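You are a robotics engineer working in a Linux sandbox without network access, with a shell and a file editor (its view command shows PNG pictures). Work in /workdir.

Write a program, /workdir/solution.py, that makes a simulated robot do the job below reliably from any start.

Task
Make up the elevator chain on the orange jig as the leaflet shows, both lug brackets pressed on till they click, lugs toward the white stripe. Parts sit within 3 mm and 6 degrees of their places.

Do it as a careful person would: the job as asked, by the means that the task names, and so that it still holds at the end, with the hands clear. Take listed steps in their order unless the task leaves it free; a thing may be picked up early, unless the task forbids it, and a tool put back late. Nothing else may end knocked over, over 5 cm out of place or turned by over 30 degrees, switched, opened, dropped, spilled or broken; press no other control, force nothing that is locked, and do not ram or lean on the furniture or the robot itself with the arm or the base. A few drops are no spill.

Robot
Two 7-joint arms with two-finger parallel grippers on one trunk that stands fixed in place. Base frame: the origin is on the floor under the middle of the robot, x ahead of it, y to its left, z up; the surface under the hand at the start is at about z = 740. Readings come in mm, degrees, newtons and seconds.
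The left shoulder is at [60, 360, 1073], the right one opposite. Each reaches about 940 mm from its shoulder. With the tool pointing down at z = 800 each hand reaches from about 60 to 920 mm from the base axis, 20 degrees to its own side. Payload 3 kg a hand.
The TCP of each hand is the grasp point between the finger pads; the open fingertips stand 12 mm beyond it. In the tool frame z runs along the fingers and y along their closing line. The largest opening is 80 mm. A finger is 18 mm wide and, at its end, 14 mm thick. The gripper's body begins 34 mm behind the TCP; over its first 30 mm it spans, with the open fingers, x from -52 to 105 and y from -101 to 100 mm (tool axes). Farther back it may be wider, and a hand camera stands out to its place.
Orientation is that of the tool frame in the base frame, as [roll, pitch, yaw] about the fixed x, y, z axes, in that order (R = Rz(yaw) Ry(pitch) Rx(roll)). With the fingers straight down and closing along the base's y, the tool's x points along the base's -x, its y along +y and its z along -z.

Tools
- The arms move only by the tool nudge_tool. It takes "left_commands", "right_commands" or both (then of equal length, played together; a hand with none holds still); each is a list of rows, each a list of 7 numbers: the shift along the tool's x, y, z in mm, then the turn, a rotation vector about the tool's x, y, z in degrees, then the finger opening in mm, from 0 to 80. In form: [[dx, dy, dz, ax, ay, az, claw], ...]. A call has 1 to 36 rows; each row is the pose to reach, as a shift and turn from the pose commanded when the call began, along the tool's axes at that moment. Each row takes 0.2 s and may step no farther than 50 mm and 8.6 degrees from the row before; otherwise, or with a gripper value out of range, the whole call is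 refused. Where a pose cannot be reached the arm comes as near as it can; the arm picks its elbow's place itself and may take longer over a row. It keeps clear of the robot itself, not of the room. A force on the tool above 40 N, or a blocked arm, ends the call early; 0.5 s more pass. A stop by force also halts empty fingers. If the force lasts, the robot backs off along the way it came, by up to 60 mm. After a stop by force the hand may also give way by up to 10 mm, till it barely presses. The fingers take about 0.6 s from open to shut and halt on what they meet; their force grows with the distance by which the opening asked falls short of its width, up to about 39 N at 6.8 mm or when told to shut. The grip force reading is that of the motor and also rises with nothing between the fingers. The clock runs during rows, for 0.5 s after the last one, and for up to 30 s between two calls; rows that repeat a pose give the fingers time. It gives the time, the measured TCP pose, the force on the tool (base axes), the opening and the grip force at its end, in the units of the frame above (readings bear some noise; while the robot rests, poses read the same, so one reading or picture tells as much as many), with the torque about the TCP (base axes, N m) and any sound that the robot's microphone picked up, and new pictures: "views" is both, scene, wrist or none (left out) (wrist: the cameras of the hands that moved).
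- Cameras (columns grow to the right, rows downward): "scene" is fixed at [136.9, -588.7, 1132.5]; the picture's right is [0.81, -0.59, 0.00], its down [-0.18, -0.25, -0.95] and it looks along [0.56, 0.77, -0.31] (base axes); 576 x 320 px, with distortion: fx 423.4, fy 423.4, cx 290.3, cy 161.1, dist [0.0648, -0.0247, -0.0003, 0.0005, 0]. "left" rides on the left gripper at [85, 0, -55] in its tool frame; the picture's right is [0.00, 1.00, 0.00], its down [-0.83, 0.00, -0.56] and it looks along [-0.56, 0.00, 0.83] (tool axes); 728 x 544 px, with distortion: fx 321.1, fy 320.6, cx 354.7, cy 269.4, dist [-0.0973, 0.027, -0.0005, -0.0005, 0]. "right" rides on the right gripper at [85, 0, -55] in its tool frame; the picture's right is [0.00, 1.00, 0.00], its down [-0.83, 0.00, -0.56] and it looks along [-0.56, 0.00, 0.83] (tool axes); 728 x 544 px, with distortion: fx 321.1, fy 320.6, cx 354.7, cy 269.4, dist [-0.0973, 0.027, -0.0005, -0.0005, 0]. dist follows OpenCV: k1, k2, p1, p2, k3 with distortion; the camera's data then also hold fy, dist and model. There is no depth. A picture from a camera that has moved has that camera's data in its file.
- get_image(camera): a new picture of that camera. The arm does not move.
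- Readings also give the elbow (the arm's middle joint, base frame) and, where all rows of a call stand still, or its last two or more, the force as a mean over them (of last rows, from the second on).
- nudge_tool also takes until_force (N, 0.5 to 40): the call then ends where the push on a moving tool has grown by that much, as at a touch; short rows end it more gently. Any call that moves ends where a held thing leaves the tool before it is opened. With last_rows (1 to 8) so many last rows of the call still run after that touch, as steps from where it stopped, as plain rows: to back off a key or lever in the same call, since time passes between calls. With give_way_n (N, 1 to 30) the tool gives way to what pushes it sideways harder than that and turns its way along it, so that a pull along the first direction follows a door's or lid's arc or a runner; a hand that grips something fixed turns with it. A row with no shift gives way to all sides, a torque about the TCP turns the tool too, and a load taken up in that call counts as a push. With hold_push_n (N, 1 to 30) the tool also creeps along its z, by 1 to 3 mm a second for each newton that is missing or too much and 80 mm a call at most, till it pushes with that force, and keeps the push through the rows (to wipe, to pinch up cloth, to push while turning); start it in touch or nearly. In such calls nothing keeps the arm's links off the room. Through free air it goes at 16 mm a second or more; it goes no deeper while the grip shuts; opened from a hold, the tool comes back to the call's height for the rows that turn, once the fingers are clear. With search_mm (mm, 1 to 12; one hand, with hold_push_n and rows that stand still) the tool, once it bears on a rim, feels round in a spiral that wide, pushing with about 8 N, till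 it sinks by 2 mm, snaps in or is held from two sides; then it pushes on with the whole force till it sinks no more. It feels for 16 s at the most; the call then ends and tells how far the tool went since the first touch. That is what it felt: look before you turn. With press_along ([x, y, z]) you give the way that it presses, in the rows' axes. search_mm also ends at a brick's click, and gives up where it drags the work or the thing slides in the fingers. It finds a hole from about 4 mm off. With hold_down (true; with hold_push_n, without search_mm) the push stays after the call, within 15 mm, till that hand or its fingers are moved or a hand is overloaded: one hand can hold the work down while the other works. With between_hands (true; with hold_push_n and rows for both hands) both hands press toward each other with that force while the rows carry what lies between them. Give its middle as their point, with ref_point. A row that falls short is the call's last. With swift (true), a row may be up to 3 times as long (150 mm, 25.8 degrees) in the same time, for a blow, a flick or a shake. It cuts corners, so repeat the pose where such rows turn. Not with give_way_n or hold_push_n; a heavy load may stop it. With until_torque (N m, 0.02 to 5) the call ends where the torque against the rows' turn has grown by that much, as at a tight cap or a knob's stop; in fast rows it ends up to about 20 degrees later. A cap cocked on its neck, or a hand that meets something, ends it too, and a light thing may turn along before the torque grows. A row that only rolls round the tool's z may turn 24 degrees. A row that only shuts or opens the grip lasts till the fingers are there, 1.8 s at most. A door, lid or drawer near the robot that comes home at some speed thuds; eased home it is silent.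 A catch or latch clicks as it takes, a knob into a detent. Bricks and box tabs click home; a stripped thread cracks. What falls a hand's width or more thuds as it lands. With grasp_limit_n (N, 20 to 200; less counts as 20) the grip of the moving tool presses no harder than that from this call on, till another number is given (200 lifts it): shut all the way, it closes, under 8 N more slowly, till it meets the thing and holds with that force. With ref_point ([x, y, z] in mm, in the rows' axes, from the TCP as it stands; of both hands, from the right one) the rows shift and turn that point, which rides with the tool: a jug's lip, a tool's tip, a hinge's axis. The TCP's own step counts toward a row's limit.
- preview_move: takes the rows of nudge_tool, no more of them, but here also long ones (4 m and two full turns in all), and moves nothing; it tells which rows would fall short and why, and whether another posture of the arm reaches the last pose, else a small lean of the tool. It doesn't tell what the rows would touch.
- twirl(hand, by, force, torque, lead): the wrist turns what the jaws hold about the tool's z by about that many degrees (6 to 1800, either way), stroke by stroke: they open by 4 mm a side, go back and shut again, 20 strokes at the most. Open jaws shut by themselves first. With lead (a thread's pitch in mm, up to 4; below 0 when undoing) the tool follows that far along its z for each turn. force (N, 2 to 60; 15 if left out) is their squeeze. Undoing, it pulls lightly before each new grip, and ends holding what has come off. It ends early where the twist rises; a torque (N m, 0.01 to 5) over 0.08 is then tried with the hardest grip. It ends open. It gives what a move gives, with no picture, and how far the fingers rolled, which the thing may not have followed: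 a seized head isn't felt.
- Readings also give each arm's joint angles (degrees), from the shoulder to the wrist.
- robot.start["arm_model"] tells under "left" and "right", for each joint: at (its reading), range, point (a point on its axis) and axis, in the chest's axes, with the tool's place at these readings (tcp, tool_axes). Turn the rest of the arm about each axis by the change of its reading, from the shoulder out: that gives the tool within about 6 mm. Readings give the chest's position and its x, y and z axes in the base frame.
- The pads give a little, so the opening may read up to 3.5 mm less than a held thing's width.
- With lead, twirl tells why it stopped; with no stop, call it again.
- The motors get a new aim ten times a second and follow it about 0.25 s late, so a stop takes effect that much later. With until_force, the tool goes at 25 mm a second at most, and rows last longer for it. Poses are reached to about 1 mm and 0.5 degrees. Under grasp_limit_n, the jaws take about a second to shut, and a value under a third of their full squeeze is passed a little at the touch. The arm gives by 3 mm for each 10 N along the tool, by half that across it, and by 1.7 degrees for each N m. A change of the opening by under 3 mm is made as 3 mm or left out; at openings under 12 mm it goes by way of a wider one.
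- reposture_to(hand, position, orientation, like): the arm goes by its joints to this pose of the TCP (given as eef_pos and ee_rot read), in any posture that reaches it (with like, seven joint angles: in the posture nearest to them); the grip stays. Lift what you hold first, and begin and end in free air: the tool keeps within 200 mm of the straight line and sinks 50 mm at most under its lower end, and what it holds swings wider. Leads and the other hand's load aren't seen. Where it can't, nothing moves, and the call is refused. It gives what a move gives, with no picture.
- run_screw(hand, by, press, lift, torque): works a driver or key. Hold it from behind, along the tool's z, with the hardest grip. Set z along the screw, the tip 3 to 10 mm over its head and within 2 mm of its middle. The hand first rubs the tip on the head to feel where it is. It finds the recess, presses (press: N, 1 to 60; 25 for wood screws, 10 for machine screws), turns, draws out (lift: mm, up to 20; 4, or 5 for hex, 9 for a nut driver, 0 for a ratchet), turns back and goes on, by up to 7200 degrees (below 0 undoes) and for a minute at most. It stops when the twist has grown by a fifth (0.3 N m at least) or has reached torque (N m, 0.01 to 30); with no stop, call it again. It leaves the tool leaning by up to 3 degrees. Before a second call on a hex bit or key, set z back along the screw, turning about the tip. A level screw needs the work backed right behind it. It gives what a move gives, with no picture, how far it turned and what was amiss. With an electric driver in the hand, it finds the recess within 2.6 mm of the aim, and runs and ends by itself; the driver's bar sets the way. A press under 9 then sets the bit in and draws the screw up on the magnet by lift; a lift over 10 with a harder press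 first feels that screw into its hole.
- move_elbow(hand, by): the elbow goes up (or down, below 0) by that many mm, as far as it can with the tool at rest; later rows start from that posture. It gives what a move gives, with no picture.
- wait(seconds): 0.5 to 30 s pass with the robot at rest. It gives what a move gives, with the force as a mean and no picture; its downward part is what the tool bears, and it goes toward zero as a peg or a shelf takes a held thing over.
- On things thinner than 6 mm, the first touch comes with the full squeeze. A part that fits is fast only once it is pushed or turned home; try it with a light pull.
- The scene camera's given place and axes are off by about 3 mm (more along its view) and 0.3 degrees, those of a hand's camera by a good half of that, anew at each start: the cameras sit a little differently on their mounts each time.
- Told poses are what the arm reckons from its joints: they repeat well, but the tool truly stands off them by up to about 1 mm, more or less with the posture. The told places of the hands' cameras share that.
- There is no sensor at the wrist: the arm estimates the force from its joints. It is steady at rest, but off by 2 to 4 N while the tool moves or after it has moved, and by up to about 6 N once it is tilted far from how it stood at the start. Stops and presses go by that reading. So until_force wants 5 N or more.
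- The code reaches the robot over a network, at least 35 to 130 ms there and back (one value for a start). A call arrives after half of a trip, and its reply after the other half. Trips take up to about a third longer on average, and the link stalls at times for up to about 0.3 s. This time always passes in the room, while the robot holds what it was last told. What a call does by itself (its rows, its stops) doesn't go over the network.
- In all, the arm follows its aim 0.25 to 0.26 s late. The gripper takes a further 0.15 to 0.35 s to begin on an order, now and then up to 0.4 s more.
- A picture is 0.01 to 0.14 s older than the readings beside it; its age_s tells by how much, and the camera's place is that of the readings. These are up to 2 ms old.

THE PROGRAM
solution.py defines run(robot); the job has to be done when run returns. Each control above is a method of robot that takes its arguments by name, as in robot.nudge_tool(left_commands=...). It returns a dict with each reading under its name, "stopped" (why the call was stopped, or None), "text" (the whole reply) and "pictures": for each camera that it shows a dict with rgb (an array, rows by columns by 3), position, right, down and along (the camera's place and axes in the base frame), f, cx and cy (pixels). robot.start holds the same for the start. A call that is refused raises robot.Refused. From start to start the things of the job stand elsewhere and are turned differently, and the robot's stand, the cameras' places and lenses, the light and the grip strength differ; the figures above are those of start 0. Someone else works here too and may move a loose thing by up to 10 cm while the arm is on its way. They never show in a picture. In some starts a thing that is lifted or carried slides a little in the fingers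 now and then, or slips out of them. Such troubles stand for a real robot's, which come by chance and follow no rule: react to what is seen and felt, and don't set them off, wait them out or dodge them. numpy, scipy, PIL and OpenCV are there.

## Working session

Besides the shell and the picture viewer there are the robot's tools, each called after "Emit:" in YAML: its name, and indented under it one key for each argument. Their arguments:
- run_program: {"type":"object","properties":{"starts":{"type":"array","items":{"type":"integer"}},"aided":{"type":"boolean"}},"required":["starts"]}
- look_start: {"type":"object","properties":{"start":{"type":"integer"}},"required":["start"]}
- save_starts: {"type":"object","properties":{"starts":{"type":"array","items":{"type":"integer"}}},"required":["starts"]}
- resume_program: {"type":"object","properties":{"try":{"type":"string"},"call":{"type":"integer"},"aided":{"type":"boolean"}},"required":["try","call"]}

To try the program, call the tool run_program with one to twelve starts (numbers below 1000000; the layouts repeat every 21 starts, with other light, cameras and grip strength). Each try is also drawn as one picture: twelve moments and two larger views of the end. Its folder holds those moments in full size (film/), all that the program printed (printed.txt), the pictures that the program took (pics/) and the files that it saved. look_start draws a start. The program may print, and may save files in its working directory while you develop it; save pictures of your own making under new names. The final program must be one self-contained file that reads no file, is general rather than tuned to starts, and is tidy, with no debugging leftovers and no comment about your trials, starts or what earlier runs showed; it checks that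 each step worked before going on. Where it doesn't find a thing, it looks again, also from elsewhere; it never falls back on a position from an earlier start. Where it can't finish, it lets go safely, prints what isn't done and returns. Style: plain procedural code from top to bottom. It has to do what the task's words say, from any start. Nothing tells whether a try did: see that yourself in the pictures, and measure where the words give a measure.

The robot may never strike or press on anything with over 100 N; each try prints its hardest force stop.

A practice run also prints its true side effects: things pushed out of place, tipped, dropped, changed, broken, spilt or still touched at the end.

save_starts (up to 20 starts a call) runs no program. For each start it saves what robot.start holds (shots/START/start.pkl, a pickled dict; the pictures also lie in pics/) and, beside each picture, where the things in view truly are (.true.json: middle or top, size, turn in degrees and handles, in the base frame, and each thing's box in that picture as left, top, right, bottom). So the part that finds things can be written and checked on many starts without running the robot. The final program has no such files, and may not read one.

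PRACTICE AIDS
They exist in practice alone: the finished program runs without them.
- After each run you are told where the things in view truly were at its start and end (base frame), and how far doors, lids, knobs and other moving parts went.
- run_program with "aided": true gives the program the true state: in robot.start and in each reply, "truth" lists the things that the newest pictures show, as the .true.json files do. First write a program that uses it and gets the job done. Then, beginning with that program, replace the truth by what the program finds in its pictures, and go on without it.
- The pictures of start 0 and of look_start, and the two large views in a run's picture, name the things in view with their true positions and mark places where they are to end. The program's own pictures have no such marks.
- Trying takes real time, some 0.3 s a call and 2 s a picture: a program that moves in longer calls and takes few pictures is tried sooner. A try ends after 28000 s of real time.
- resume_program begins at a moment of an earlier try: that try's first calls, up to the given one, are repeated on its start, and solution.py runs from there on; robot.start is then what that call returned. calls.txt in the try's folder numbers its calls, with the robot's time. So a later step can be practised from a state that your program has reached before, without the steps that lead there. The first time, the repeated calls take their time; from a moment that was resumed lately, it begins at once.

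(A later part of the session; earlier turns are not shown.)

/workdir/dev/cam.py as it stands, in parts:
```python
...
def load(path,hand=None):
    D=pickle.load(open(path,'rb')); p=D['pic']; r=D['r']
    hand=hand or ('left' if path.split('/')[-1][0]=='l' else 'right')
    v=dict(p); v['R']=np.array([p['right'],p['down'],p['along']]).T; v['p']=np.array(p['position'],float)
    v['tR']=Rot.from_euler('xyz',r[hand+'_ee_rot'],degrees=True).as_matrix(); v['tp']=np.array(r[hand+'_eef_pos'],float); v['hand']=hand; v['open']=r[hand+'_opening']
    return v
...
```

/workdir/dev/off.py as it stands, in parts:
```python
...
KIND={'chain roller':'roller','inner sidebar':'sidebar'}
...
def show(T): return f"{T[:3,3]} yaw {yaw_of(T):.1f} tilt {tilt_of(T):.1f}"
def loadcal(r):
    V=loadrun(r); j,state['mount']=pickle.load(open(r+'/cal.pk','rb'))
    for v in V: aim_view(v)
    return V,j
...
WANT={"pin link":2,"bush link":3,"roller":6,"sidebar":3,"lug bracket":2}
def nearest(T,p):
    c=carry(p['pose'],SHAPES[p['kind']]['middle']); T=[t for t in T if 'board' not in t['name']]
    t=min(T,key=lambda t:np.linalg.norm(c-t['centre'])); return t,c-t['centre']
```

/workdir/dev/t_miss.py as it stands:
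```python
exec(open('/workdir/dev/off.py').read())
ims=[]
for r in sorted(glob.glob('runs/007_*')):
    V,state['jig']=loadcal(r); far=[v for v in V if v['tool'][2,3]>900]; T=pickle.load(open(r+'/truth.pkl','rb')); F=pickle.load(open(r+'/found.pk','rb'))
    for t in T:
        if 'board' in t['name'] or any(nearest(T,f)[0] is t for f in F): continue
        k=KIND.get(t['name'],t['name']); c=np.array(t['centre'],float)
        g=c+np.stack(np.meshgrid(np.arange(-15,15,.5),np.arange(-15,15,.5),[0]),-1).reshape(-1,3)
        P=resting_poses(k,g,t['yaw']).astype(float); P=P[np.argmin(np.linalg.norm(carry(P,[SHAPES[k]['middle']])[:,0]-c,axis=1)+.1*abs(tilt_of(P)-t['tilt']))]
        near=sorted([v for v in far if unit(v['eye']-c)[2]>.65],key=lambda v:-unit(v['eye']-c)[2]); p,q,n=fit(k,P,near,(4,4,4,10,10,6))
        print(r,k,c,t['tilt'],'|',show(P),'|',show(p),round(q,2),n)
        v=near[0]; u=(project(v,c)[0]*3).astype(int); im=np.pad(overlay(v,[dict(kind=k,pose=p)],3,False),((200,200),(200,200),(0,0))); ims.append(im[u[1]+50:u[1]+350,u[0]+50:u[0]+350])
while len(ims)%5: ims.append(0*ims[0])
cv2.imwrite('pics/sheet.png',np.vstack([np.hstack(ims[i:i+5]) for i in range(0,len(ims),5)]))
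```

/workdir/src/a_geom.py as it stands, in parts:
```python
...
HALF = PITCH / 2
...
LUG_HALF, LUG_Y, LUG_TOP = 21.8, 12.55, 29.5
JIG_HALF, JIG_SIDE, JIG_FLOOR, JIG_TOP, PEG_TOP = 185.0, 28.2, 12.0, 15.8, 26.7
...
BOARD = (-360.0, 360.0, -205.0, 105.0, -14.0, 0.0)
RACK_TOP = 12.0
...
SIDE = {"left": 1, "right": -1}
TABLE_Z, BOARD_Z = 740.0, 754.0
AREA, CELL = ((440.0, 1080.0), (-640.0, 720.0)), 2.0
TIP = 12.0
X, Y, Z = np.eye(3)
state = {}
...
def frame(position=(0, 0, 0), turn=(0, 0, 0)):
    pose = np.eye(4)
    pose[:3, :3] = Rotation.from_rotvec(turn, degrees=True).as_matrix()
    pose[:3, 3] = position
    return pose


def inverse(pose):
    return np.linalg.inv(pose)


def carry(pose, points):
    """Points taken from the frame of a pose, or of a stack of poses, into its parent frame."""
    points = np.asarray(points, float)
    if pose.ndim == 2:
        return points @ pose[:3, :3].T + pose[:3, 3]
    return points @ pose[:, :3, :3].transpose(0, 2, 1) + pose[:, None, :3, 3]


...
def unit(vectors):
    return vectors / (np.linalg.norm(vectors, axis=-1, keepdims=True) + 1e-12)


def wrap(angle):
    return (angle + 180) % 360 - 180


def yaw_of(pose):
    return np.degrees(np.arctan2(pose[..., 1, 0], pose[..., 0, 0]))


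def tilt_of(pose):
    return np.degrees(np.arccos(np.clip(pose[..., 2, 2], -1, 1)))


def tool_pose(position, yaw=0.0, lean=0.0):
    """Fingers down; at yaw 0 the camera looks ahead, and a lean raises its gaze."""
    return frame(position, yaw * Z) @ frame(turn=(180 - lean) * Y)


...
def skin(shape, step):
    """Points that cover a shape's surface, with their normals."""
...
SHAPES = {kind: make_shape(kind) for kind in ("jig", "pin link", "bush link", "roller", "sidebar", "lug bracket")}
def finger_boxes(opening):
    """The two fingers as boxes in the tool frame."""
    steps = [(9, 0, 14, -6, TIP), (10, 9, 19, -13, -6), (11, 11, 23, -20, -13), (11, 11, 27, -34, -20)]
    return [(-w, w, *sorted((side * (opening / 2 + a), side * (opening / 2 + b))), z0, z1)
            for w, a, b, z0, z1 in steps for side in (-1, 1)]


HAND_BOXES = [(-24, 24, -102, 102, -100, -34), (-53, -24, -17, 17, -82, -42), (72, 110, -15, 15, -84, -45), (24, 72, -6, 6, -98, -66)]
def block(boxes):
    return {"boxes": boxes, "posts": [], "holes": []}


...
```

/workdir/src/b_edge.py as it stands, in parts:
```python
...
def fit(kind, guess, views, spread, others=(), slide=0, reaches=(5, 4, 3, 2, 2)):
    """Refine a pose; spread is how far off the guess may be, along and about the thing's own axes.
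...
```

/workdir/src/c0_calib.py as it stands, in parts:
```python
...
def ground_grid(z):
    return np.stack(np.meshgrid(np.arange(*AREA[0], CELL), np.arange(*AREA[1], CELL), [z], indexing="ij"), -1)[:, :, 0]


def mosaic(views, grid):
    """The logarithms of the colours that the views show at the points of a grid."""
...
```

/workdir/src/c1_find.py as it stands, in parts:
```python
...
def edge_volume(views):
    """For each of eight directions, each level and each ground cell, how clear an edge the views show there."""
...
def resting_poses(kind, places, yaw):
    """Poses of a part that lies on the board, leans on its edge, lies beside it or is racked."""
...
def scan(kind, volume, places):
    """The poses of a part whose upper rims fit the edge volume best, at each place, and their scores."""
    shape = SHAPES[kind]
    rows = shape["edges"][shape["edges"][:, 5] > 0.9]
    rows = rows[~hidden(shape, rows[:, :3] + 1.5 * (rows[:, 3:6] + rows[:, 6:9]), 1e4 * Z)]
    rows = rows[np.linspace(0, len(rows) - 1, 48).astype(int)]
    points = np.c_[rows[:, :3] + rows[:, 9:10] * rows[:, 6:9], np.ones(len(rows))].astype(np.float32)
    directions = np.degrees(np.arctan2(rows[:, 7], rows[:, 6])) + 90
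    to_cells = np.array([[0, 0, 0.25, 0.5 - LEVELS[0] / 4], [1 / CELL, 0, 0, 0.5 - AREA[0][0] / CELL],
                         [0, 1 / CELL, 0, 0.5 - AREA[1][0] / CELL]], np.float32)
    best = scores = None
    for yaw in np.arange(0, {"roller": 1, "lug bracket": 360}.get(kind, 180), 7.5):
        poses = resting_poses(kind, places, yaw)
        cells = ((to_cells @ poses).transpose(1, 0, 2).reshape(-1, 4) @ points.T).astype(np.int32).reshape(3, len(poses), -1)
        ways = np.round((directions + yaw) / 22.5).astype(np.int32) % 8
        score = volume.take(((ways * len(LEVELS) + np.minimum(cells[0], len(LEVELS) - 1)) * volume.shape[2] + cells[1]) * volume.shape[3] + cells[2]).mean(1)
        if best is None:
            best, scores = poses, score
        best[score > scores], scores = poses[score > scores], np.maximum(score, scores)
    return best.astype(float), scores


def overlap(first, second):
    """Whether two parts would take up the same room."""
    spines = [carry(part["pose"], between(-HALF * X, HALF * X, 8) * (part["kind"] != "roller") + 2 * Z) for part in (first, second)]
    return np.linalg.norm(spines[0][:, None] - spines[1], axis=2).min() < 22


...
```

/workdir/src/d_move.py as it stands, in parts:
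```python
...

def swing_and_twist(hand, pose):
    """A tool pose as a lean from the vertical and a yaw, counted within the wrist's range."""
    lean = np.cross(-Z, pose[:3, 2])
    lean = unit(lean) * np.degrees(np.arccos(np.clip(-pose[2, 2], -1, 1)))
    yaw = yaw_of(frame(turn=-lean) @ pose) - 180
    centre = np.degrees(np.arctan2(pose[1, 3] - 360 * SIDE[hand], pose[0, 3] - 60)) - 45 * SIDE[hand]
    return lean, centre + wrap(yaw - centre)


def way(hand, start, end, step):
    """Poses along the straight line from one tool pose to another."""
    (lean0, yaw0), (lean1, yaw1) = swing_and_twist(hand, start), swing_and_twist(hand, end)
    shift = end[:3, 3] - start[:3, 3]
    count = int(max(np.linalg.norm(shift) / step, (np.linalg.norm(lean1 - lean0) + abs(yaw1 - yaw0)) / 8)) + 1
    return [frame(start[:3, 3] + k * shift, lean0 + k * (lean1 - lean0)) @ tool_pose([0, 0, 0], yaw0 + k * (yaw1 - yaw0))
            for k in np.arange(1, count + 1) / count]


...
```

View /workdir/pics/sheet.png

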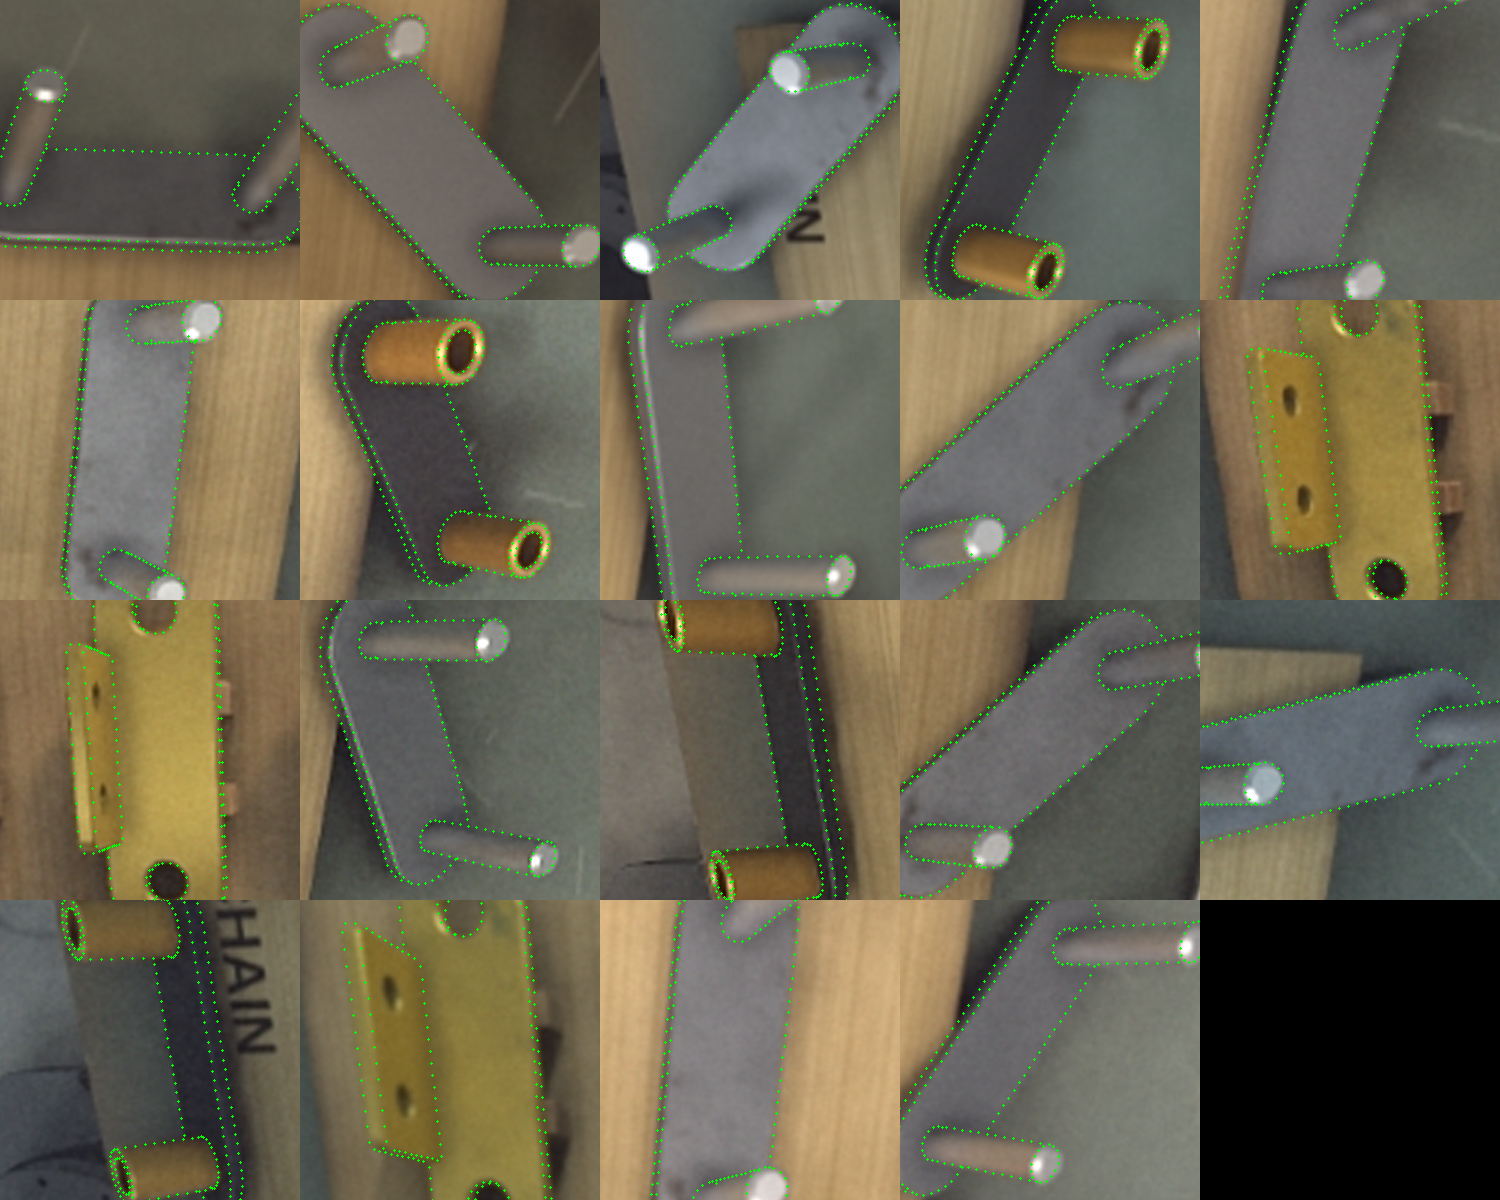

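```bash
cd /workdir; python3 - <<'E'
s=open('src/c1_find.py').read()
a=s.index('def overlap')
s=s[:a]+'''def spine(kind, pose):
    return carry(pose, np.linspace(-HALF * X, HALF * X, 5) * (kind != "roller") + 2 * Z)


def crowding(kind, poses, part):
    """Which of the poses would take up the room of a part."""
    near = np.linalg.norm(poses[:, :2, 3] - part["pose"][:2, 3], axis=1) < 100
    gaps = spine(kind, poses[near])[:, :, None, :2] - spine(part["kind"], part["pose"])[:, :2]
    near[near] = np.linalg.norm(gaps, axis=3).min((1, 2)) < 23
    return near


def find_parts(views, wanted, placed):
    """Look through the views for the wanted numbers of loose parts."""
    volume = edge_volume(views)
    grid = ground_grid(BOARD_Z)
    local = carry(inverse(state["jig"]), grid.reshape(-1, 3)).reshape(grid.shape)[..., :2]
    busy = ndimage.uniform_filter(volume[:, 3:7].max((0, 1)), 21) > 0.08
    busy &= (abs(local - np.clip(local, BOARD[0:4:2], BOARD[1:4:2])) < [130, 65]).all(-1)
    busy &= (abs(local) > [JIG_HALF, JIG_SIDE]).any(-1) & (np.indices(busy.shape).sum(0) % 2 == 0)
    scans = {kind: scan(kind, volume, grid[busy]) for kind in wanted}
    found = []
    for it in range(45):
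        poses, scores = max(scans.values(), key=lambda pair: pair[1].max())
        site, top = poses[scores.argmax(), :3, 3], scores.max()
        near = [view for view in views if unit(view["eye"] - site)[2] > 0.65]
        trials = []
        for kind, (poses, scores) in scans.items():
            here = np.linalg.norm(poses[:, :2, 3] - site[:2], axis=1) < 9
            if scores[here].max() > 0.6 * top:
                pose, quality, _ = fit(kind, poses[(scores * here).argmax()], near, (4, 4, 4, 10, 10, 6), placed)
                trials.append({"kind": kind, "pose": pose, "quality": quality, "s0": scores[here].max(), "it": it})
                scores[here] = 0
        trials.sort(key=lambda trial: -trial["quality"])
        state.setdefault("cands", []).append(trials)
        if trials and trials[0]["quality"] > 0.48:
            found.append(trials[0])
            for kind, (poses, scores) in scans.items():
                scores[crowding(kind, poses, trials[0])] = 0
        sure = [part["kind"] for part in found if part["quality"] > 0.56]
        if all(sure.count(kind) >= number for kind, number in wanted.items()):
            break
    found.sort(key=lambda part: -part["quality"])
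    return [part for kind, number in wanted.items() for part in [p for p in found if p["kind"] == kind][:number]]


'''
open('src/c1_find.py','w').write(s)
E
cat > dev/t_find.py <<'E'
exec(open('/workdir/dev/off.py').read())
for r in sorted(glob.glob('runs/007_*')):
    if len(sys.argv)>1 and r.split('start')[1] not in sys.argv[1:]: continue
    V,state['jig']=loadcal(r); far=[v for v in V if v['tool'][2,3]>900]; T=pickle.load(open(r+'/truth.pkl','rb')); state['cands']=[]
    t0=time.time(); F=find_parts(far,WANT,[]); dt=time.time()-t0
    good=[];bad=[];marg=[]
    for tr in state['cands']:
        p=tr[0]
        t,d=nearest(T,p); ok=KIND.get(t['name'],t['name'])==p['kind'] and np.linalg.norm(d)<3 and abs(tilt_of(p['pose'])-t['tilt'])<5
        (good if ok else bad).append(p); p['ok']=ok
        if ok and len(tr)>1: marg.append((p['quality']-tr[1]['quality'],p['kind'][:3]+'>'+tr[1]['kind'][:3]))
        if not ok and any(p is f for f in F): print('   WRONG',p['kind'],show(p['pose']),f"{p['quality']:.2f}",t['name'],d,t['tilt'])
    print(r,len(F),sum(f['ok'] for f in F),f'{dt:.0f}s',len(state['cands']),'good',*[f"{p['kind'][:3]}{p['quality']:.2f}/{p['s0']:.2f}" for p in sorted(good,key=lambda p:p['quality'])[:2]],'| bad',*[f"{p['kind'][:3]}>{nearest(T,p)[0]['name'][:7] if np.linalg.norm(nearest(T,p)[1])<25 else '-'}{p['quality']:.2f}/{p['s0']:.2f}" for p in sorted(bad,key=lambda p:-p['quality'])[:2]],'| marg',*[f'{n}{m:.2f}' for m,n in sorted(marg)[:2]],flush=True)
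    pickle.dump(F,open(r+'/found.pk','wb'))
E
export OMP_NUM_THREADS=1 OPENBLAS_NUM_THREADS=1; (python3 dev/t_find.py 0 1 3 4 6 8 > /tmp/a.txt &  python3 dev/t_find.py 9 10 11 12 15 18 > /tmp/b.txt; wait); cat /tmp/a.txt /tmp/b.txt
```

```text
runs/007_start0 15 15 24s 45 good rol0.58/0.74 rol0.63/0.33 | bad lug>-0.45/0.33 lug>-0.38/0.40 | marg lug>pin0.17 bus>pin0.18
runs/007_start1 15 15 25s 45 good lug0.64/0.54 lug0.66/0.48 | bad lug>-0.39/0.34 lug>-0.39/0.36 | marg pin>sid0.15 lug>pin0.16
runs/007_start3 16 16 28s 43 good lug0.59/0.39 lug0.63/0.45 | bad lug>-0.44/0.45 sid>-0.41/0.35 | marg pin>lug0.13 lug>pin0.15
runs/007_start4 14 14 28s 45 good rol0.63/0.84 lug0.66/0.50 | bad lug>-0.41/0.39 lug>-0.41/0.43 | marg pin>sid0.16 bus>sid0.17
runs/007_start6 16 16 23s 33 good pin0.63/0.45 lug0.64/0.50 | bad lug>-0.43/0.37 lug>-0.41/0.38 | marg bus>sid0.14 bus>sid0.16
runs/007_start8 14 14 26s 45 good lug0.59/0.42 lug0.64/0.45 | bad lug>-0.41/0.39 lug>-0.40/0.34 | marg bus>sid0.12 lug>pin0.15
runs/007_start10 16 16 21s 24 good lug0.66/0.53 rol0.67/0.83 | bad lug>-0.42/0.39 lug>-0.41/0.39 | marg pin>sid0.15 lug>pin0.18
runs/007_start11 14 14 24s 45 good lug0.64/0.49 pin0.64/0.51 | bad lug>-0.43/0.39 lug>-0.42/0.36 | marg pin>lug0.10 pin>sid0.14
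runs/007_start12 16 16 26s 44 good pin0.61/0.34 lug0.63/0.47 | bad lug>-0.41/0.36 lug>-0.40/0.36 | marg lug>pin0.16 pin>sid0.17
runs/007_start15 16 16 22s 25 good pin0.64/0.52 lug0.67/0.60 | bad lug>-0.42/0.42 lug>-0.40/0.43 | marg pin>sid0.12 lug>pin0.17
runs/007_start18 16 16 27s 43 good lug0.66/0.59 rol0.66/0.77 | bad lug>-0.40/0.38 lug>-0.39/0.39 | marg pin>sid0.14 bus>pin0.14
runs/007_start9 15 15 26s 45 good pin0.63/0.43 rol0.66/0.37 | bad lug>-0.41/0.35 lug>-0.39/0.36 | marg pin>sid0.11 bus>sid0.14
```

```bash
cd /workdir; python3 - <<'E'
s=open('src/c1_find.py').read()
s=s.replace('''    rows = rows[np.linspace(0, len(rows) - 1, 48).astype(int)]
''','''    telling = np.cumsum(np.where(abs(rows[:, 6]) > 0.01, 1.0, 0.2))
    rows = rows[np.searchsorted(telling, np.linspace(0.1, telling[-1] - 0.1, 48))]
''')
open('src/c1_find.py','w').write(s)
E
export OMP_NUM_THREADS=1 OPENBLAS_NUM_THREADS=1; (python3 dev/t_find.py 0 1 3 4 6 8 > /tmp/a.txt &  python3 dev/t_find.py 9 10 11 12 15 18 > /tmp/b.txt; wait); cat /tmp/a.txt /tmp/b.txt; python3 dev/t_miss.py
```

```text
runs/007_start0 15 15 32s 45 good pin0.58/0.24 rol0.58/0.74 | bad pin>lug bra0.46/0.42 lug>lug bra0.40/0.26 | marg pin>lug0.12 lug>pin0.17
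   WRONG lug bracket [ 763.56 -330.68  766.15] yaw 90.3 tilt 6.4 0.57 lug bracket [-1.06 -0.45 -0.19] 0
runs/007_start1 16 15 20s 16 good lug0.66/0.52 rol0.68/0.75 | bad lug>lug bra0.57/0.60 | marg pin>sid0.16 lug>pin0.17
runs/007_start3 16 16 19s 16 good lug0.59/0.42 lug0.63/0.51 | bad | marg pin>lug0.12 lug>pin0.14
runs/007_start4 15 15 28s 45 good rol0.63/0.84 pin0.67/0.22 | bad pin>lug bra0.49/0.42 lug>-0.41/0.23 | marg bus>pin0.14 bus>sid0.17
   WRONG lug bracket [ 763.61 -130.71  765.72] yaw 89.7 tilt 5.8 0.55 lug bracket [-0.88 -0.61 -0.61] 0
runs/007_start6 16 15 25s 45 good pin0.63/0.42 lug0.65/0.53 | bad lug>lug bra0.55/0.62 lug>-0.43/0.19 | marg bus>pin0.14 bus>sid0.15
runs/007_start8 14 14 22s 45 good lug0.44/0.48 lug0.64/0.54 | bad lug>-0.40/0.22 lug>-0.40/0.22 | marg lug>pin0.01 bus>sid0.12
runs/007_start10 15 15 34s 45 good lug0.67/0.59 rol0.67/0.83 | bad pin>lug bra0.49/0.38 lug>-0.42/0.20 | marg pin>sid0.15 lug>pin0.17
runs/007_start11 16 16 16s 16 good lug0.64/0.52 pin0.64/0.46 | bad | marg pin>lug0.05 pin>sid0.14
runs/007_start12 16 16 15s 16 good pin0.61/0.28 lug0.63/0.51 | bad | marg lug>pin0.16 pin>sid0.17
runs/007_start15 16 16 16s 16 good pin0.64/0.45 lug0.67/0.64 | bad | marg pin>lug0.12 lug>pin0.17
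runs/007_start18 16 16 18s 16 good lug0.66/0.67 rol0.66/0.77 | bad | marg pin>sid0.14 bus>pin0.14
runs/007_start9 16 16 24s 45 good pin0.52/0.23 pin0.63/0.37 | bad lug>-0.39/0.20 lug>-0.39/0.20 | marg pin>sid0.11 bus>sid0.14
runs/007_start0 lug bracket [ 825. -180.  781.] 0 | [ 825. -180.  766.] yaw -90.0 tilt 0.0 | [ 824.95 -180.35  766.  ] yaw -90.2 tilt 0.7 0.65 805
runs/007_start10 lug bracket [ 825. -280.  781.] 0 | [ 825. -280.  766.] yaw -90.0 tilt 0.0 | [ 824.7  -280.62  766.16] yaw -90.4 tilt 1.8 0.66 652
runs/007_start4 lug bracket [ 825. -180.  781.] 0 | [ 825. -180.  766.] yaw -90.0 tilt 0.0 | [ 824.56 -180.41  766.02] yaw -90.3 tilt 0.1 0.66 802
runs/007_start8 bush link [550. 291. 760.] 37 | [558.   291.   748.75] yaw 90.0 tilt 36.9 | [558.22 290.81 749.48] yaw 89.4 tilt 38.0 0.61 654
runs/007_start8 lug bracket [ 825. -280.  781.] 0 | [ 825. -280.  766.] yaw -90.0 tilt 0.0 | [ 824.69 -280.23  766.06] yaw -90.6 tilt 1.0 0.59 620
```

```bash
cd /workdir; python3 - <<'E'
s=open('src/c1_find.py').read()
s=s.replace('''            if scores[here].max() > 0.6 * top:
                pose, quality, _ = fit(kind, poses[(scores * here).argmax()], near, (4, 4, 4, 10, 10, 6), placed)
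                trials.append({"kind": kind, "pose": pose, "quality": quality, "s0": scores[here].max(), "it": it})
                scores[here] = 0
''','''            if scores[here].max() > 0.6 * top:
                for flip in (0, 180) if kind == "lug bracket" else (0,):
                    guess = poses[(scores * here).argmax()] @ frame(turn=flip * Z)
                    pose, quality, _ = fit(kind, guess, near, (4, 4, 4, 10, 10, 6), placed, slide=4)
                    trials.append({"kind": kind, "pose": pose, "quality": quality, "s0": scores[here].max(), "it": it})
                scores[here] = 0
''')
open('src/c1_find.py','w').write(s)
E
export OMP_NUM_THREADS=1 OPENBLAS_NUM_THREADS=1; (python3 dev/t_find.py 0 1 3 4 6 8 > /tmp/a.txt &  python3 dev/t_find.py 9 10 11 12 15 18 > /tmp/b.txt; wait); cat /tmp/a.txt /tmp/b.txt; python3 dev/t_miss.py
```

```text
runs/007_start0 16 16 16s 16 good rol0.58/0.74 pin0.60/0.24 | bad | marg lug>lug0.12 pin>lug0.16
runs/007_start1 16 16 17s 16 good lug0.64/0.60 lug0.66/0.52 | bad | marg lug>lug0.08 pin>lug0.11
runs/007_start3 16 16 19s 16 good lug0.59/0.42 lug0.63/0.51 | bad | marg lug>lug0.11 pin>lug0.12
runs/007_start4 16 16 21s 24 good rol0.63/0.84 lug0.66/0.58 | bad lug>-0.43/0.23 lug>-0.40/0.23 | marg lug>lug0.14 bus>pin0.14
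runs/007_start6 16 16 17s 16 good pin0.62/0.42 lug0.65/0.53 | bad | marg lug>lug0.12 bus>pin0.13
runs/007_start8 15 15 27s 45 good lug0.59/0.48 lug0.64/0.54 | bad bus>bush li0.48/0.18 bus>bush li0.47/0.20 | marg lug>lug0.10 bus>sid0.12
runs/007_start10 16 16 16s 16 good lug0.66/0.56 lug0.67/0.59 | bad | marg lug>lug0.09 pin>sid0.15
runs/007_start11 16 16 17s 16 good lug0.64/0.52 pin0.64/0.46 | bad | marg pin>lug0.08 lug>lug0.11
runs/007_start12 16 16 18s 16 good pin0.61/0.28 lug0.63/0.51 | bad | marg lug>lug0.11 lug>pin0.16
runs/007_start15 16 16 18s 16 good pin0.64/0.45 lug0.67/0.64 | bad | marg pin>lug0.08 lug>lug0.10
runs/007_start18 16 16 17s 16 good lug0.66/0.67 rol0.66/0.77 | bad | marg lug>lug0.06 pin>sid0.14
runs/007_start9 16 16 26s 45 good pin0.52/0.23 rol0.62/0.37 | bad sid>-0.58/0.18 lug>-0.39/0.20 | marg lug>lug0.08 pin>sid0.11
runs/007_start8 bush link [550. 291. 760.] 37 | [558.   291.   748.75] yaw 90.0 tilt 36.9 | [558.22 290.81 749.48] yaw 89.4 tilt 38.0 0.61 654
```

```bash
cd /workdir; cat > src/c2_plan.py <<'E'
# ---------------------------------------------------------------- planning grasps
# A way to hold a part: where (x, y), the width there, the turns of the hand, the heights of the
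# fingertips over the part's underside, a cost, and the most that the hand may lean.

ANY_TURN = range(0, 360, 15)
HOLDS = {
    "pin link": [(0, 0, 73.0, (90, 270), (12, 17), 0, 40)] + [(x, 0, 9.5, ANY_TURN, (8, 16), 3, 50) for x in (-HALF, HALF)],
    "bush link": [(0, 0, 29.0, (0, 180), (0.6,), 0, 10)] + [(x, 0, 15.0, ANY_TURN, (6, 10), 2, 50) for x in (-HALF, HALF)],
    "roller": [(0, 0, 39.7, ANY_TURN, (1.5, 4, 7), 0, 50)],
    "sidebar": [(0, 0, 29.0, (0, 180), (0.6,), 0, 10)],
    "lug bracket": [(0, LUG_Y, 4.0, (0, 180), (6,), 0, 30)],
}
LIKE_TURNS = {"pin link": (0, 180), "bush link": (0, 180), "roller": ANY_TURN, "sidebar": (0, 180), "lug bracket": (0,)}
BODY = skin(block(HAND_BOXES + [(-50, 50, -50, 50, -215, -100)]), 9.0)[0]


def cells_of(points):
    return tuple(np.clip(points[..., k] - AREA[k][0] + 0.5, 0, AREA[k][1] - AREA[k][0] - 1).astype(int) for k in (0, 1))


def stamp(heights, points):
    np.maximum.at(heights, cells_of(points), points[:, 2])


def map_ground(views):
    """A height map of what stays put: table, board, jig with its cleats, racks and the leaflet."""
    grid = ground_grid(TABLE_Z)
    across = carry(inverse(state["jig"]), grid.reshape(-1, 3)).reshape(grid.shape)[..., 1]
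    light = mosaic(views, grid).mean(2)
    behind = (across > BOARD[3] + 25) & (light > 0)
    table, paper = np.percentile(light[behind], [30, 95])
    leaflet = ndimage.binary_opening(behind & (light > (table + paper) / 2), iterations=4) | (across > BOARD[3] + 190)
    rise = 3.0 * CELL * np.cumsum(np.maximum.accumulate(ndimage.binary_dilation(leaflet, iterations=3), 0), 0)
    heights = cv2.resize((TABLE_Z + rise).astype(np.float32), None, fx=CELL, fy=CELL)
    cleats = (-JIG_HALF - 10, JIG_HALF + 10, -JIG_SIDE - 10, JIG_SIDE + 10, 0, 10)
    stamp(heights, carry(state["jig"], np.vstack([skin(block([BOARD, cleats]), 0.9)[0], SHAPES["jig"]["skin"]])))
    for part in state["loose"]:
        if abs(part["pose"][2, 3] - BOARD_Z - RACK_TOP) < 3:
            rack = carry(part["pose"], skin(block([(-15, 15, -19, 19, -1, 0)]), 0.7)[0])
            stamp(heights, rack * [1, 1, 0] + (BOARD_Z + RACK_TOP) * Z)
    state["ground"] = heights


def terrain(without=None):
    heights = state["ground"].copy()
    for part in state["loose"] + state["placed"]:
        if part is not without:
            stamp(heights, carry(part["pose"], SHAPES[part["kind"]]["skin"]))
    return heights


def widen(heights, margin):
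    return cv2.dilate(heights, cv2.getStructuringElement(cv2.MORPH_ELLIPSE, (2 * margin + 1,) * 2))


def headroom(heights, poses, points):
    """For each pose, the least height of the points over the height map."""
    points = carry(poses, points)
    return (points[..., 2] - heights[cells_of(points)]).min(-1)


def finger_points(opening):
    return skin(block(finger_boxes(opening)), 3.0)[0]


def stretch(hand, tools):
    """How far the wrist is from the shoulder; the arm is straight at FULL_STRETCH."""
    flange = tools[..., :3, 3] - 207 * tools[..., :3, 2] - [60, 360 * SIDE[hand], 1073]
    along = (flange * tools[..., :3, 2]).sum(-1)
    return np.hypot(np.sqrt((flange ** 2).sum(-1) - along ** 2) - 88, along)


def swing_and_twist(hand, tools):
    """Tool poses as a lean from the vertical, a yaw, and how far that is from the middle of the wrist's range."""
    lean = unit(np.cross(-Z, tools[..., :3, 2])) * np.degrees(np.arccos(np.clip(-tools[..., 2, 2:3], -1, 1)))
    yaw = yaw_of(Rotation.from_rotvec(-lean, degrees=True).as_matrix() @ tools[..., :3, :3]) - 180
    middle = np.degrees(np.arctan2(tools[..., 1, 3] - 360 * SIDE[hand], tools[..., 0, 3] - 60)) - 45 * SIDE[hand]
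    return lean, middle + wrap(yaw - middle), wrap(yaw - middle)


def posture_cost(hand, tools):
    lean, _, twist = swing_and_twist(hand, tools)
    lean, spare = np.linalg.norm(lean, axis=-1), FULL_STRETCH - stretch(hand, tools)
    cost = (np.maximum(45 - spare, 0) / 22) ** 2 + (lean / 30) ** 2 + (np.maximum(abs(twist) - 100, 0) / 35) ** 2
    return np.where((spare > 8) & (lean < 56) & (abs(twist) < 145), cost, np.inf)


def room_cost(maps, tools, points):
    """Nothing for a hand with room to spare, more where it is tight, and endless where it would touch."""
    cost = np.where(headroom(maps[0], tools, points) > 0.1, 1.5 * (headroom(maps[1], tools, points) < 0.1), np.inf)
    return np.where(headroom(maps[2], tools, BODY) > 3, cost, np.inf)


def margin_maps(without=None):
    heights = terrain(without)
    return [widen(heights, margin) for margin in (1, 3, 8)]


def find_grasps(part):
    """The ways in which a hand can take a part from where it lies."""
    with_part, without_part = margin_maps(), margin_maps(part)
    grasps = []
    for x, y, width, turns, floors, price, most in HOLDS[part["kind"]]:
        grips, prices = [], []
        for floor in floors:
            for lean in range(-most, most + 1, 5 if most < 20 else 10):
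                height = floor + 9 * (np.cos(np.radians(lean)) + abs(np.sin(np.radians(lean))))
                grips += [tool_pose([x, y, height], turn, lean) @ frame(-3 * Z) for turn in turns]
                prices += [price + 0.2 * (floor - floors[0]) + 2 * (lean / most) ** 2] * len(turns)
        grips = np.array(grips)
        tools = part["pose"] @ grips
        openings = np.minimum([width + 20, width + 11], 80)
        rooms = np.array([room_cost(with_part, tools, finger_points(opening)) + 0.3 * k for k, opening in enumerate(openings)])
        prices = prices + rooms.min(0) + room_cost(without_part, tools, finger_points(width))
        for hand in SIDE:
            costs = prices + posture_cost(hand, tools)
            grasps += [{"hand": hand, "grip": grips[k], "width": width, "opening": openings[rooms[:, k].argmin()], "cost": costs[k]}
                       for k in np.flatnonzero(np.isfinite(costs))]
    return sorted(grasps, key=lambda grasp: grasp["cost"])


def release_opening(grasp):
    return min(grasp["width"] + 10, 80)


def best_plan(grasps, goals, maps):
    """The cheapest of the grasps with which the part can be set down at one of the goals, with that goal."""
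    best = {"cost": np.inf}
    for grasp in grasps:
        if grasp["cost"] > best["cost"]:
            break
        tools = goals @ grasp["grip"]
        costs = grasp["cost"] + posture_cost(grasp["hand"], tools)
        open_ways = np.flatnonzero(costs < best["cost"])
        if len(open_ways):
            costs = costs[open_ways] + room_cost(maps, tools[open_ways], finger_points(release_opening(grasp)))
            if costs.min() < best["cost"]:
                best = dict(grasp, cost=costs.min(), goal=goals[open_ways[costs.argmin()]])
    return best


def like_poses(kind, pose):
    return np.array([pose @ frame(turn=turn * Z) for turn in LIKE_TURNS[kind]])


def plan_by_way_of_board(part, grasps, goals, maps):
    """A plan that lays the part on a free piece of the board from which it can go on to a goal."""
    kind, lying = part["kind"], part["pose"]
    spots = [carry(state["jig"], [x, y, 0]) for x in range(-300, 301, 15) for y in range(-180, -60, 15)]
    spots.sort(key=lambda spot: np.hypot(spot[0] - 620, spot[1]))
    ground, around = widen(terrain(part), 22), SHAPES[kind]["skin"][::20] * [1, 1, 0]
    best, tried = {"cost": np.inf}, []
    for spot in spots:
        for turn in (0,) if kind == "roller" else (0, 90):
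            pose = frame(spot, (yaw_of(state["jig"]) + turn) * Z)
            on_board = (state["ground"][cells_of(carry(pose, around))] > BOARD_Z - 1).all()
            if len(tried) > 3 or not on_board or headroom(ground, pose, around) < -1 or any(np.linalg.norm(spot - s) < 60 and turn == t for s, t in tried):
                continue
            tried.append((spot, turn))
            for pose in (pose, pose @ frame(turn=180 * Z)) if kind == "lug bracket" else (pose,):
                first = best_plan(grasps, like_poses(kind, pose), maps)
                if first["cost"] < best["cost"]:
                    part["pose"] = first["goal"]
                    cost = first["cost"] + best_plan(find_grasps(part), goals, maps)["cost"]
                    part["pose"] = lying
                    best = min(best, dict(first, cost=cost, halfway=True), key=lambda plan: plan["cost"])
    return best


def plan_for(part, seat):
    """How to bring a part to its seat, straight or by way of the board."""
    grasps, goals, maps = find_grasps(part), like_poses(part["kind"], seat), margin_maps(part)
    plan = dict(best_plan(grasps, goals, maps), halfway=False)
    if plan["cost"] > 6:
        detour = plan_by_way_of_board(part, grasps, goals, maps)
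        if detour["cost"] + 4 < plan["cost"]:
            return detour
    return plan


E
sed -i 's/^TIP = 12.0/TIP, FULL_STRETCH = 12.0, 719.0/' src/a_geom.py
cat >> dev/off.py <<'E'
SEATS={"pin link":((-2,2),12),"bush link":((-4,0,4),16),"roller":((-5,-3,-1,1,3,5),20),"sidebar":((-4,0,4),39),"lug bracket":((-2,2),43)}
def truthparts(s):
    import json
    T={}
    for c in ['scene','left','right']:
        for t in json.load(open(f'shots/{s}/pics/000_{c}.true.json'))['things']: T[(t['name'],tuple(t['centre']))]=t
    T=list(T.values()); y0=min(t['centre'][1] for t in T if t['name']=='lug bracket')+270
    state['jig']=frame([770,y0,754],-90*Z); out=[]
    for t in T:
        k=KIND.get(t['name'],t['name']); c=np.array(t['centre'],float)
        g=c+np.stack(np.meshgrid(np.arange(-15,15,.5),np.arange(-15,15,.5),[0]),-1).reshape(-1,3)
        P=resting_poses(k,g,t['yaw']).astype(float); P=P[np.argmin(np.linalg.norm(carry(P,[SHAPES[k]['middle']])[:,0]-c,axis=1)+.1*abs(tilt_of(P)-t['tilt']))]
        out.append(dict(kind=k,pose=P))
    return out
E
python3 - <<'E'
s=open('/workdir/src/d_move.py').read()
a=s.index('def swing_and_twist'); b=s.index('def way(')
s=s[:a]+s[b:]
s=s.replace('(lean0, yaw0), (lean1, yaw1) =','(lean0, yaw0, _), (lean1, yaw1, _) =')
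open('/workdir/src/d_move.py','w').write(s)
E
cat > dev/t_plan.py <<'E'
exec(open('/workdir/dev/off.py').read())
for s in map(int,sys.argv[1:]):
    t0=time.time(); r=f'runs/007_start{s}'
    state['loose']=truthparts(s); state['placed']=[]
    if os.path.exists(r):
        j=state['jig']; V,_=loadcal(r); map_ground([v for v in V if v['tool'][2,3]>900])
    else:
        _m=mosaic; mosaic=lambda v,g:np.where(g[...,:1]>945,5.,4.)*np.ones(3); map_ground([]); mosaic=_m
    if s==0: cv2.imwrite('pics/sheet.png',((terrain()-735)*3).clip(0,255).astype(np.uint8)[::-1,::-1])
    out=[]
    for k,(xs,z) in SEATS.items():
        parts=sorted([p for p in state['loose'] if p['kind']==k],key=lambda p:-p['pose'][1,3])
        for p,x in zip(parts,xs):
            seat=state['jig']@frame([x*HALF,0,z]); txt=k[:3]
            for _ in range(2):
                pl=plan_for(p,seat)
                if pl['cost']==np.inf: txt+=f" FAIL({show(p['pose'])} {len(find_grasps(p))})"; break
                txt+=f" {pl['hand'][0].upper()}{pl['width']:.0f}/{180-tilt_of(pl['grip']):.0f}:{pl['cost']:.0f}"
                p['pose']=pl['goal']
                if not pl['halfway']: break
            p['pose']=seat; out.append(txt)
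    print(s,f'{time.time()-t0:.0f}s',' | '.join(out),flush=True)
E
export OMP_NUM_THREADS=1 OPENBLAS_NUM_THREADS=1; (python3 dev/t_plan.py 0 1 2 3 4 5 6 7 8 9 > /tmp/a.txt 2>&1 &  python3 dev/t_plan.py 10 11 12 13 14 15 16 17 18 19 > /tmp/b.txt 2>&1; wait); cat /tmp/a.txt /tmp/b.txt
```

```text
0 24s pin L73/20:2 | pin L73/20:2 | bus L29/5:1 | bus L29/0:0 | bus R15/0:2 | rol L40/0:0 | rol L40/10:1 | rol L40/20:3 | rol L40/10:0 | rol FAIL([845. -40. 754.] yaw 95.0 tilt 0.0 0) | rol R40/10:1 | sid L29/0:0 | sid R29/0:0 L29/0:0 | sid R29/0:1 | lug R4/10:3 L4/0:0 | lug R4/20:4
1 20s pin L73/10:0 | pin L73/30:5 | bus L29/0:0 | bus R29/0:0 | bus FAIL([876.5   31.   753.19] yaw -112.4 tilt 28.1 0) | rol L40/10:1 | rol L40/10:0 | rol R40/20:2 | rol R40/10:0 | rol R40/0:0 | rol R40/0:0 | sid R29/0:0 L29/0:0 | sid R29/0:1 | sid R29/0:0 | lug R4/10:4 | lug R4/0:0
2 18s pin L73/10:3 | pin L73/10:1 | bus L29/0:0 | bus L29/0:1 | bus L15/20:4 | rol L40/0:0 | rol L40/0:0 | rol L40/10:1 | rol L40/10:1 | rol L40/10:5 | rol R40/0:0 | sid L29/5:1 | sid R29/0:1 L29/0:1 | sid R29/0:0 | lug R4/10:2 L4/0:0 | lug R4/10:2
3 29s pin L73/0:0 | pin L10/40:8 | bus L15/10:3 | bus L15/10:2 | bus R29/5:1 | rol L40/10:1 | rol L40/0:0 | rol L40/10:1 | rol FAIL([842.  40. 754.] yaw 77.0 tilt 0.0 0) | rol R40/10:0 | rol R40/10:1 | sid L29/5:1 | sid R29/0:1 L29/0:1 | sid R29/0:0 | lug R4/10:2 L4/0:0 | lug R4/10:2
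4 28s pin L10/30:7 | pin L73/10:0 | bus L15/10:2 | bus L15/10:3 | bus L15/20:6 | rol L40/10:1 | rol L40/0:0 | rol L40/10:1 | rol L40/10:0 | rol R40/10:0 | rol R40/0:0 | sid L29/0:0 | sid R29/0:0 L29/0:0 | sid R29/0:1 | lug R4/10:3 L4/0:0 | lug R4/20:4
5 18s pin L73/10:2 | pin L73/0:0 | bus L29/0:0 | bus L15/10:2 | bus L15/10:3 | rol L40/0:0 | rol L40/0:0 | rol L40/30:4 | rol L40/0:0 | rol L40/10:1 | rol R40/10:0 | sid L29/0:0 | sid L29/10:5 | sid L29/5:2 | lug R4/30:6 L4/0:0 | lug R4/0:0 L4/10:0
6 20s pin L73/20:5 | pin L73/20:4 | bus L29/0:2 | bus L29/0:0 | bus L29/5:2 | rol L40/10:0 | rol L40/0:0 | rol L40/10:1 | rol L40/10:0 | rol L40/10:0 | rol R40/10:0 | sid L29/0:0 | sid L29/10:5 | sid L29/5:2 | lug R4/30:6 L4/0:0 | lug R4/0:0 L4/10:0
7 17s pin L73/0:0 | pin L73/20:1 | bus L29/0:0 | bus L15/0:2 | bus L15/20:5 | rol L40/0:0 | rol L40/10:0 | rol FAIL([860.  -7. 754.] yaw -45.0 tilt 0.0 0) | rol L40/10:1 | rol R40/10:0 | rol R40/0:0 | sid L29/5:1 | sid R29/0:1 L29/0:1 | sid R29/0:0 | lug R4/10:2 L4/0:0 | lug R4/10:2
8 21s pin L10/10:3 | pin L10/20:5 | bus L29/0:0 | bus L15/10:3 | bus R15/20:4 | rol L40/0:0 | rol L40/30:5 | rol L40/10:1 | rol R40/10:2 | rol R40/10:1 | rol R40/10:0 | sid L29/10:5 | sid R29/5:2 | sid R29/0:0 | lug R4/0:2 L4/10:1 | lug R4/10:0
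9 32s pin L73/10:0 | pin L10/40:8 R73/0:0 | bus L29/0:0 | bus R29/5:1 | bus L15/30:6 R29/0:0 | rol L40/0:0 | rol L40/10:0 | rol R40/10:1 | rol R40/10:0 | rol R40/0:0 | rol R40/0:0 | sid R29/0:0 L29/0:0 | sid R29/0:1 | sid R29/0:0 | lug FAIL([ 825. -330.  766.] yaw -90.0 tilt 0.0 0) | lug R4/0:0
10 37s pin L10/10:3 | pin L73/30:8 | bus L29/5:2 | bus L15/10:2 | bus R15/30:8 | rol L40/0:0 | rol L40/0:0 | rol L40/10:1 | rol R40/10:0 | rol R40/10:1 | rol R40/10:1 | sid L29/10:5 | sid R29/5:2 | sid R29/0:0 | lug R4/0:2 L4/10:1 | lug R4/10:0
11 21s pin L73/0:0 | pin L73/0:0 | bus L15/10:2 | bus L15/30:5 | bus L15/10:2 | rol L40/0:0 | rol L40/0:0 | rol FAIL([880.   120.   750.72] yaw 10.7 tilt 33.2 0) | rol L40/10:1 | rol L40/10:0 | rol R40/10:1 | sid L29/0:0 | sid L29/10:5 | sid L29/5:2 | lug R4/30:6 L4/0:0 | lug R4/0:0 L4/10:0
12 24s pin L73/10:2 | pin L10/50:11 | bus L29/0:0 | bus L15/0:2 | bus R15/0:2 | rol L40/0:0 | rol L40/0:0 | rol R40/30:6 | rol L40/10:1 | rol R40/10:1 | rol R40/10:1 | sid L29/5:1 | sid R29/0:1 L29/0:1 | sid R29/0:0 | lug R4/10:2 L4/0:0 | lug R4/10:2
13 19s pin L73/0:2 | pin L73/20:3 | bus L15/20:3 | bus L29/0:1 | bus R15/20:3 | rol L40/10:0 | rol L40/0:0 | rol L40/10:0 | rol L40/10:0 | rol FAIL([863. -14. 754.] yaw 166.0 tilt 0.0 0) | rol R40/0:0 | sid L29/5:1 | sid R29/0:1 L29/0:1 | sid R29/0:0 | lug R4/10:2 L4/0:0 | lug R4/10:2
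14 19s pin L73/10:3 | pin R73/0:2 | bus L29/5:1 | bus L15/10:2 | bus R15/10:2 | rol L40/20:1 | rol L40/0:0 | rol FAIL([862. -27. 754.] yaw -157.0 tilt 0.0 0) | rol R40/10:0 | rol R40/10:1 | rol R40/0:0 | sid L29/10:5 | sid R29/5:2 | sid R29/0:0 | lug R4/0:2 L4/10:1 | lug R4/10:0
15 21s pin L73/10:2 | pin L73/0:0 | bus L29/0:0 | bus L29/0:0 | bus L15/10:2 | rol L40/10:0 | rol L40/0:0 | rol L40/30:4 | rol L40/0:0 | rol FAIL([881.   107.   750.29] yaw -18.6 tilt 31.7 0) | rol R40/10:0 | sid L29/0:0 | sid L29/10:5 | sid L29/5:2 | lug R4/30:6 L4/0:0 | lug R4/0:0 L4/10:0
16 16s pin L73/20:1 | pin R73/10:0 | bus L15/10:2 | bus L15/10:3 | bus R15/20:4 | rol L40/0:0 | rol L40/10:0 | rol R40/10:0 | rol R40/10:0 | rol R40/10:1 | rol R40/10:1 | sid R29/0:0 L29/0:0 | sid R29/0:1 | sid R29/0:0 | lug R4/10:4 | lug R4/0:0
17 15s pin L73/10:2 | pin L10/10:4 | bus L29/0:0 | bus L15/0:2 | bus L15/20:4 | rol L40/0:0 | rol L40/0:0 | rol L40/10:0 | rol L40/10:1 | rol R40/10:0 | rol R40/0:0 | sid L29/5:1 | sid R29/0:1 L29/0:1 | sid R29/0:0 | lug R4/10:2 L4/0:0 | lug R4/10:2
18 29s pin L73/20:3 | pin L10/20:6 R73/0:0 | bus L15/10:3 | bus L15/10:3 | bus R29/0:1 | rol FAIL([858. -40. 754.] yaw 113.0 tilt 0.0 0) | rol R40/10:3 | rol R40/10:0 | rol R40/0:0 | rol R40/10:1 | rol R40/0:0 | sid R29/0:0 L29/0:0 | sid R29/0:1 | sid R29/0:0 | lug R4/10:4 | lug R4/0:0
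19 19s pin L73/0:0 | pin R10/10:4 | bus L29/0:2 | bus L29/0:1 | bus R15/10:2 | rol L40/10:1 | rol L40/0:0 | rol L40/10:1 | rol R40/20:1 | rol R40/10:0 | rol R40/10:1 | sid L29/5:1 | sid R29/0:1 L29/0:1 | sid R29/0:0 | lug R4/10:2 L4/0:0 | lug R4/10:2
```

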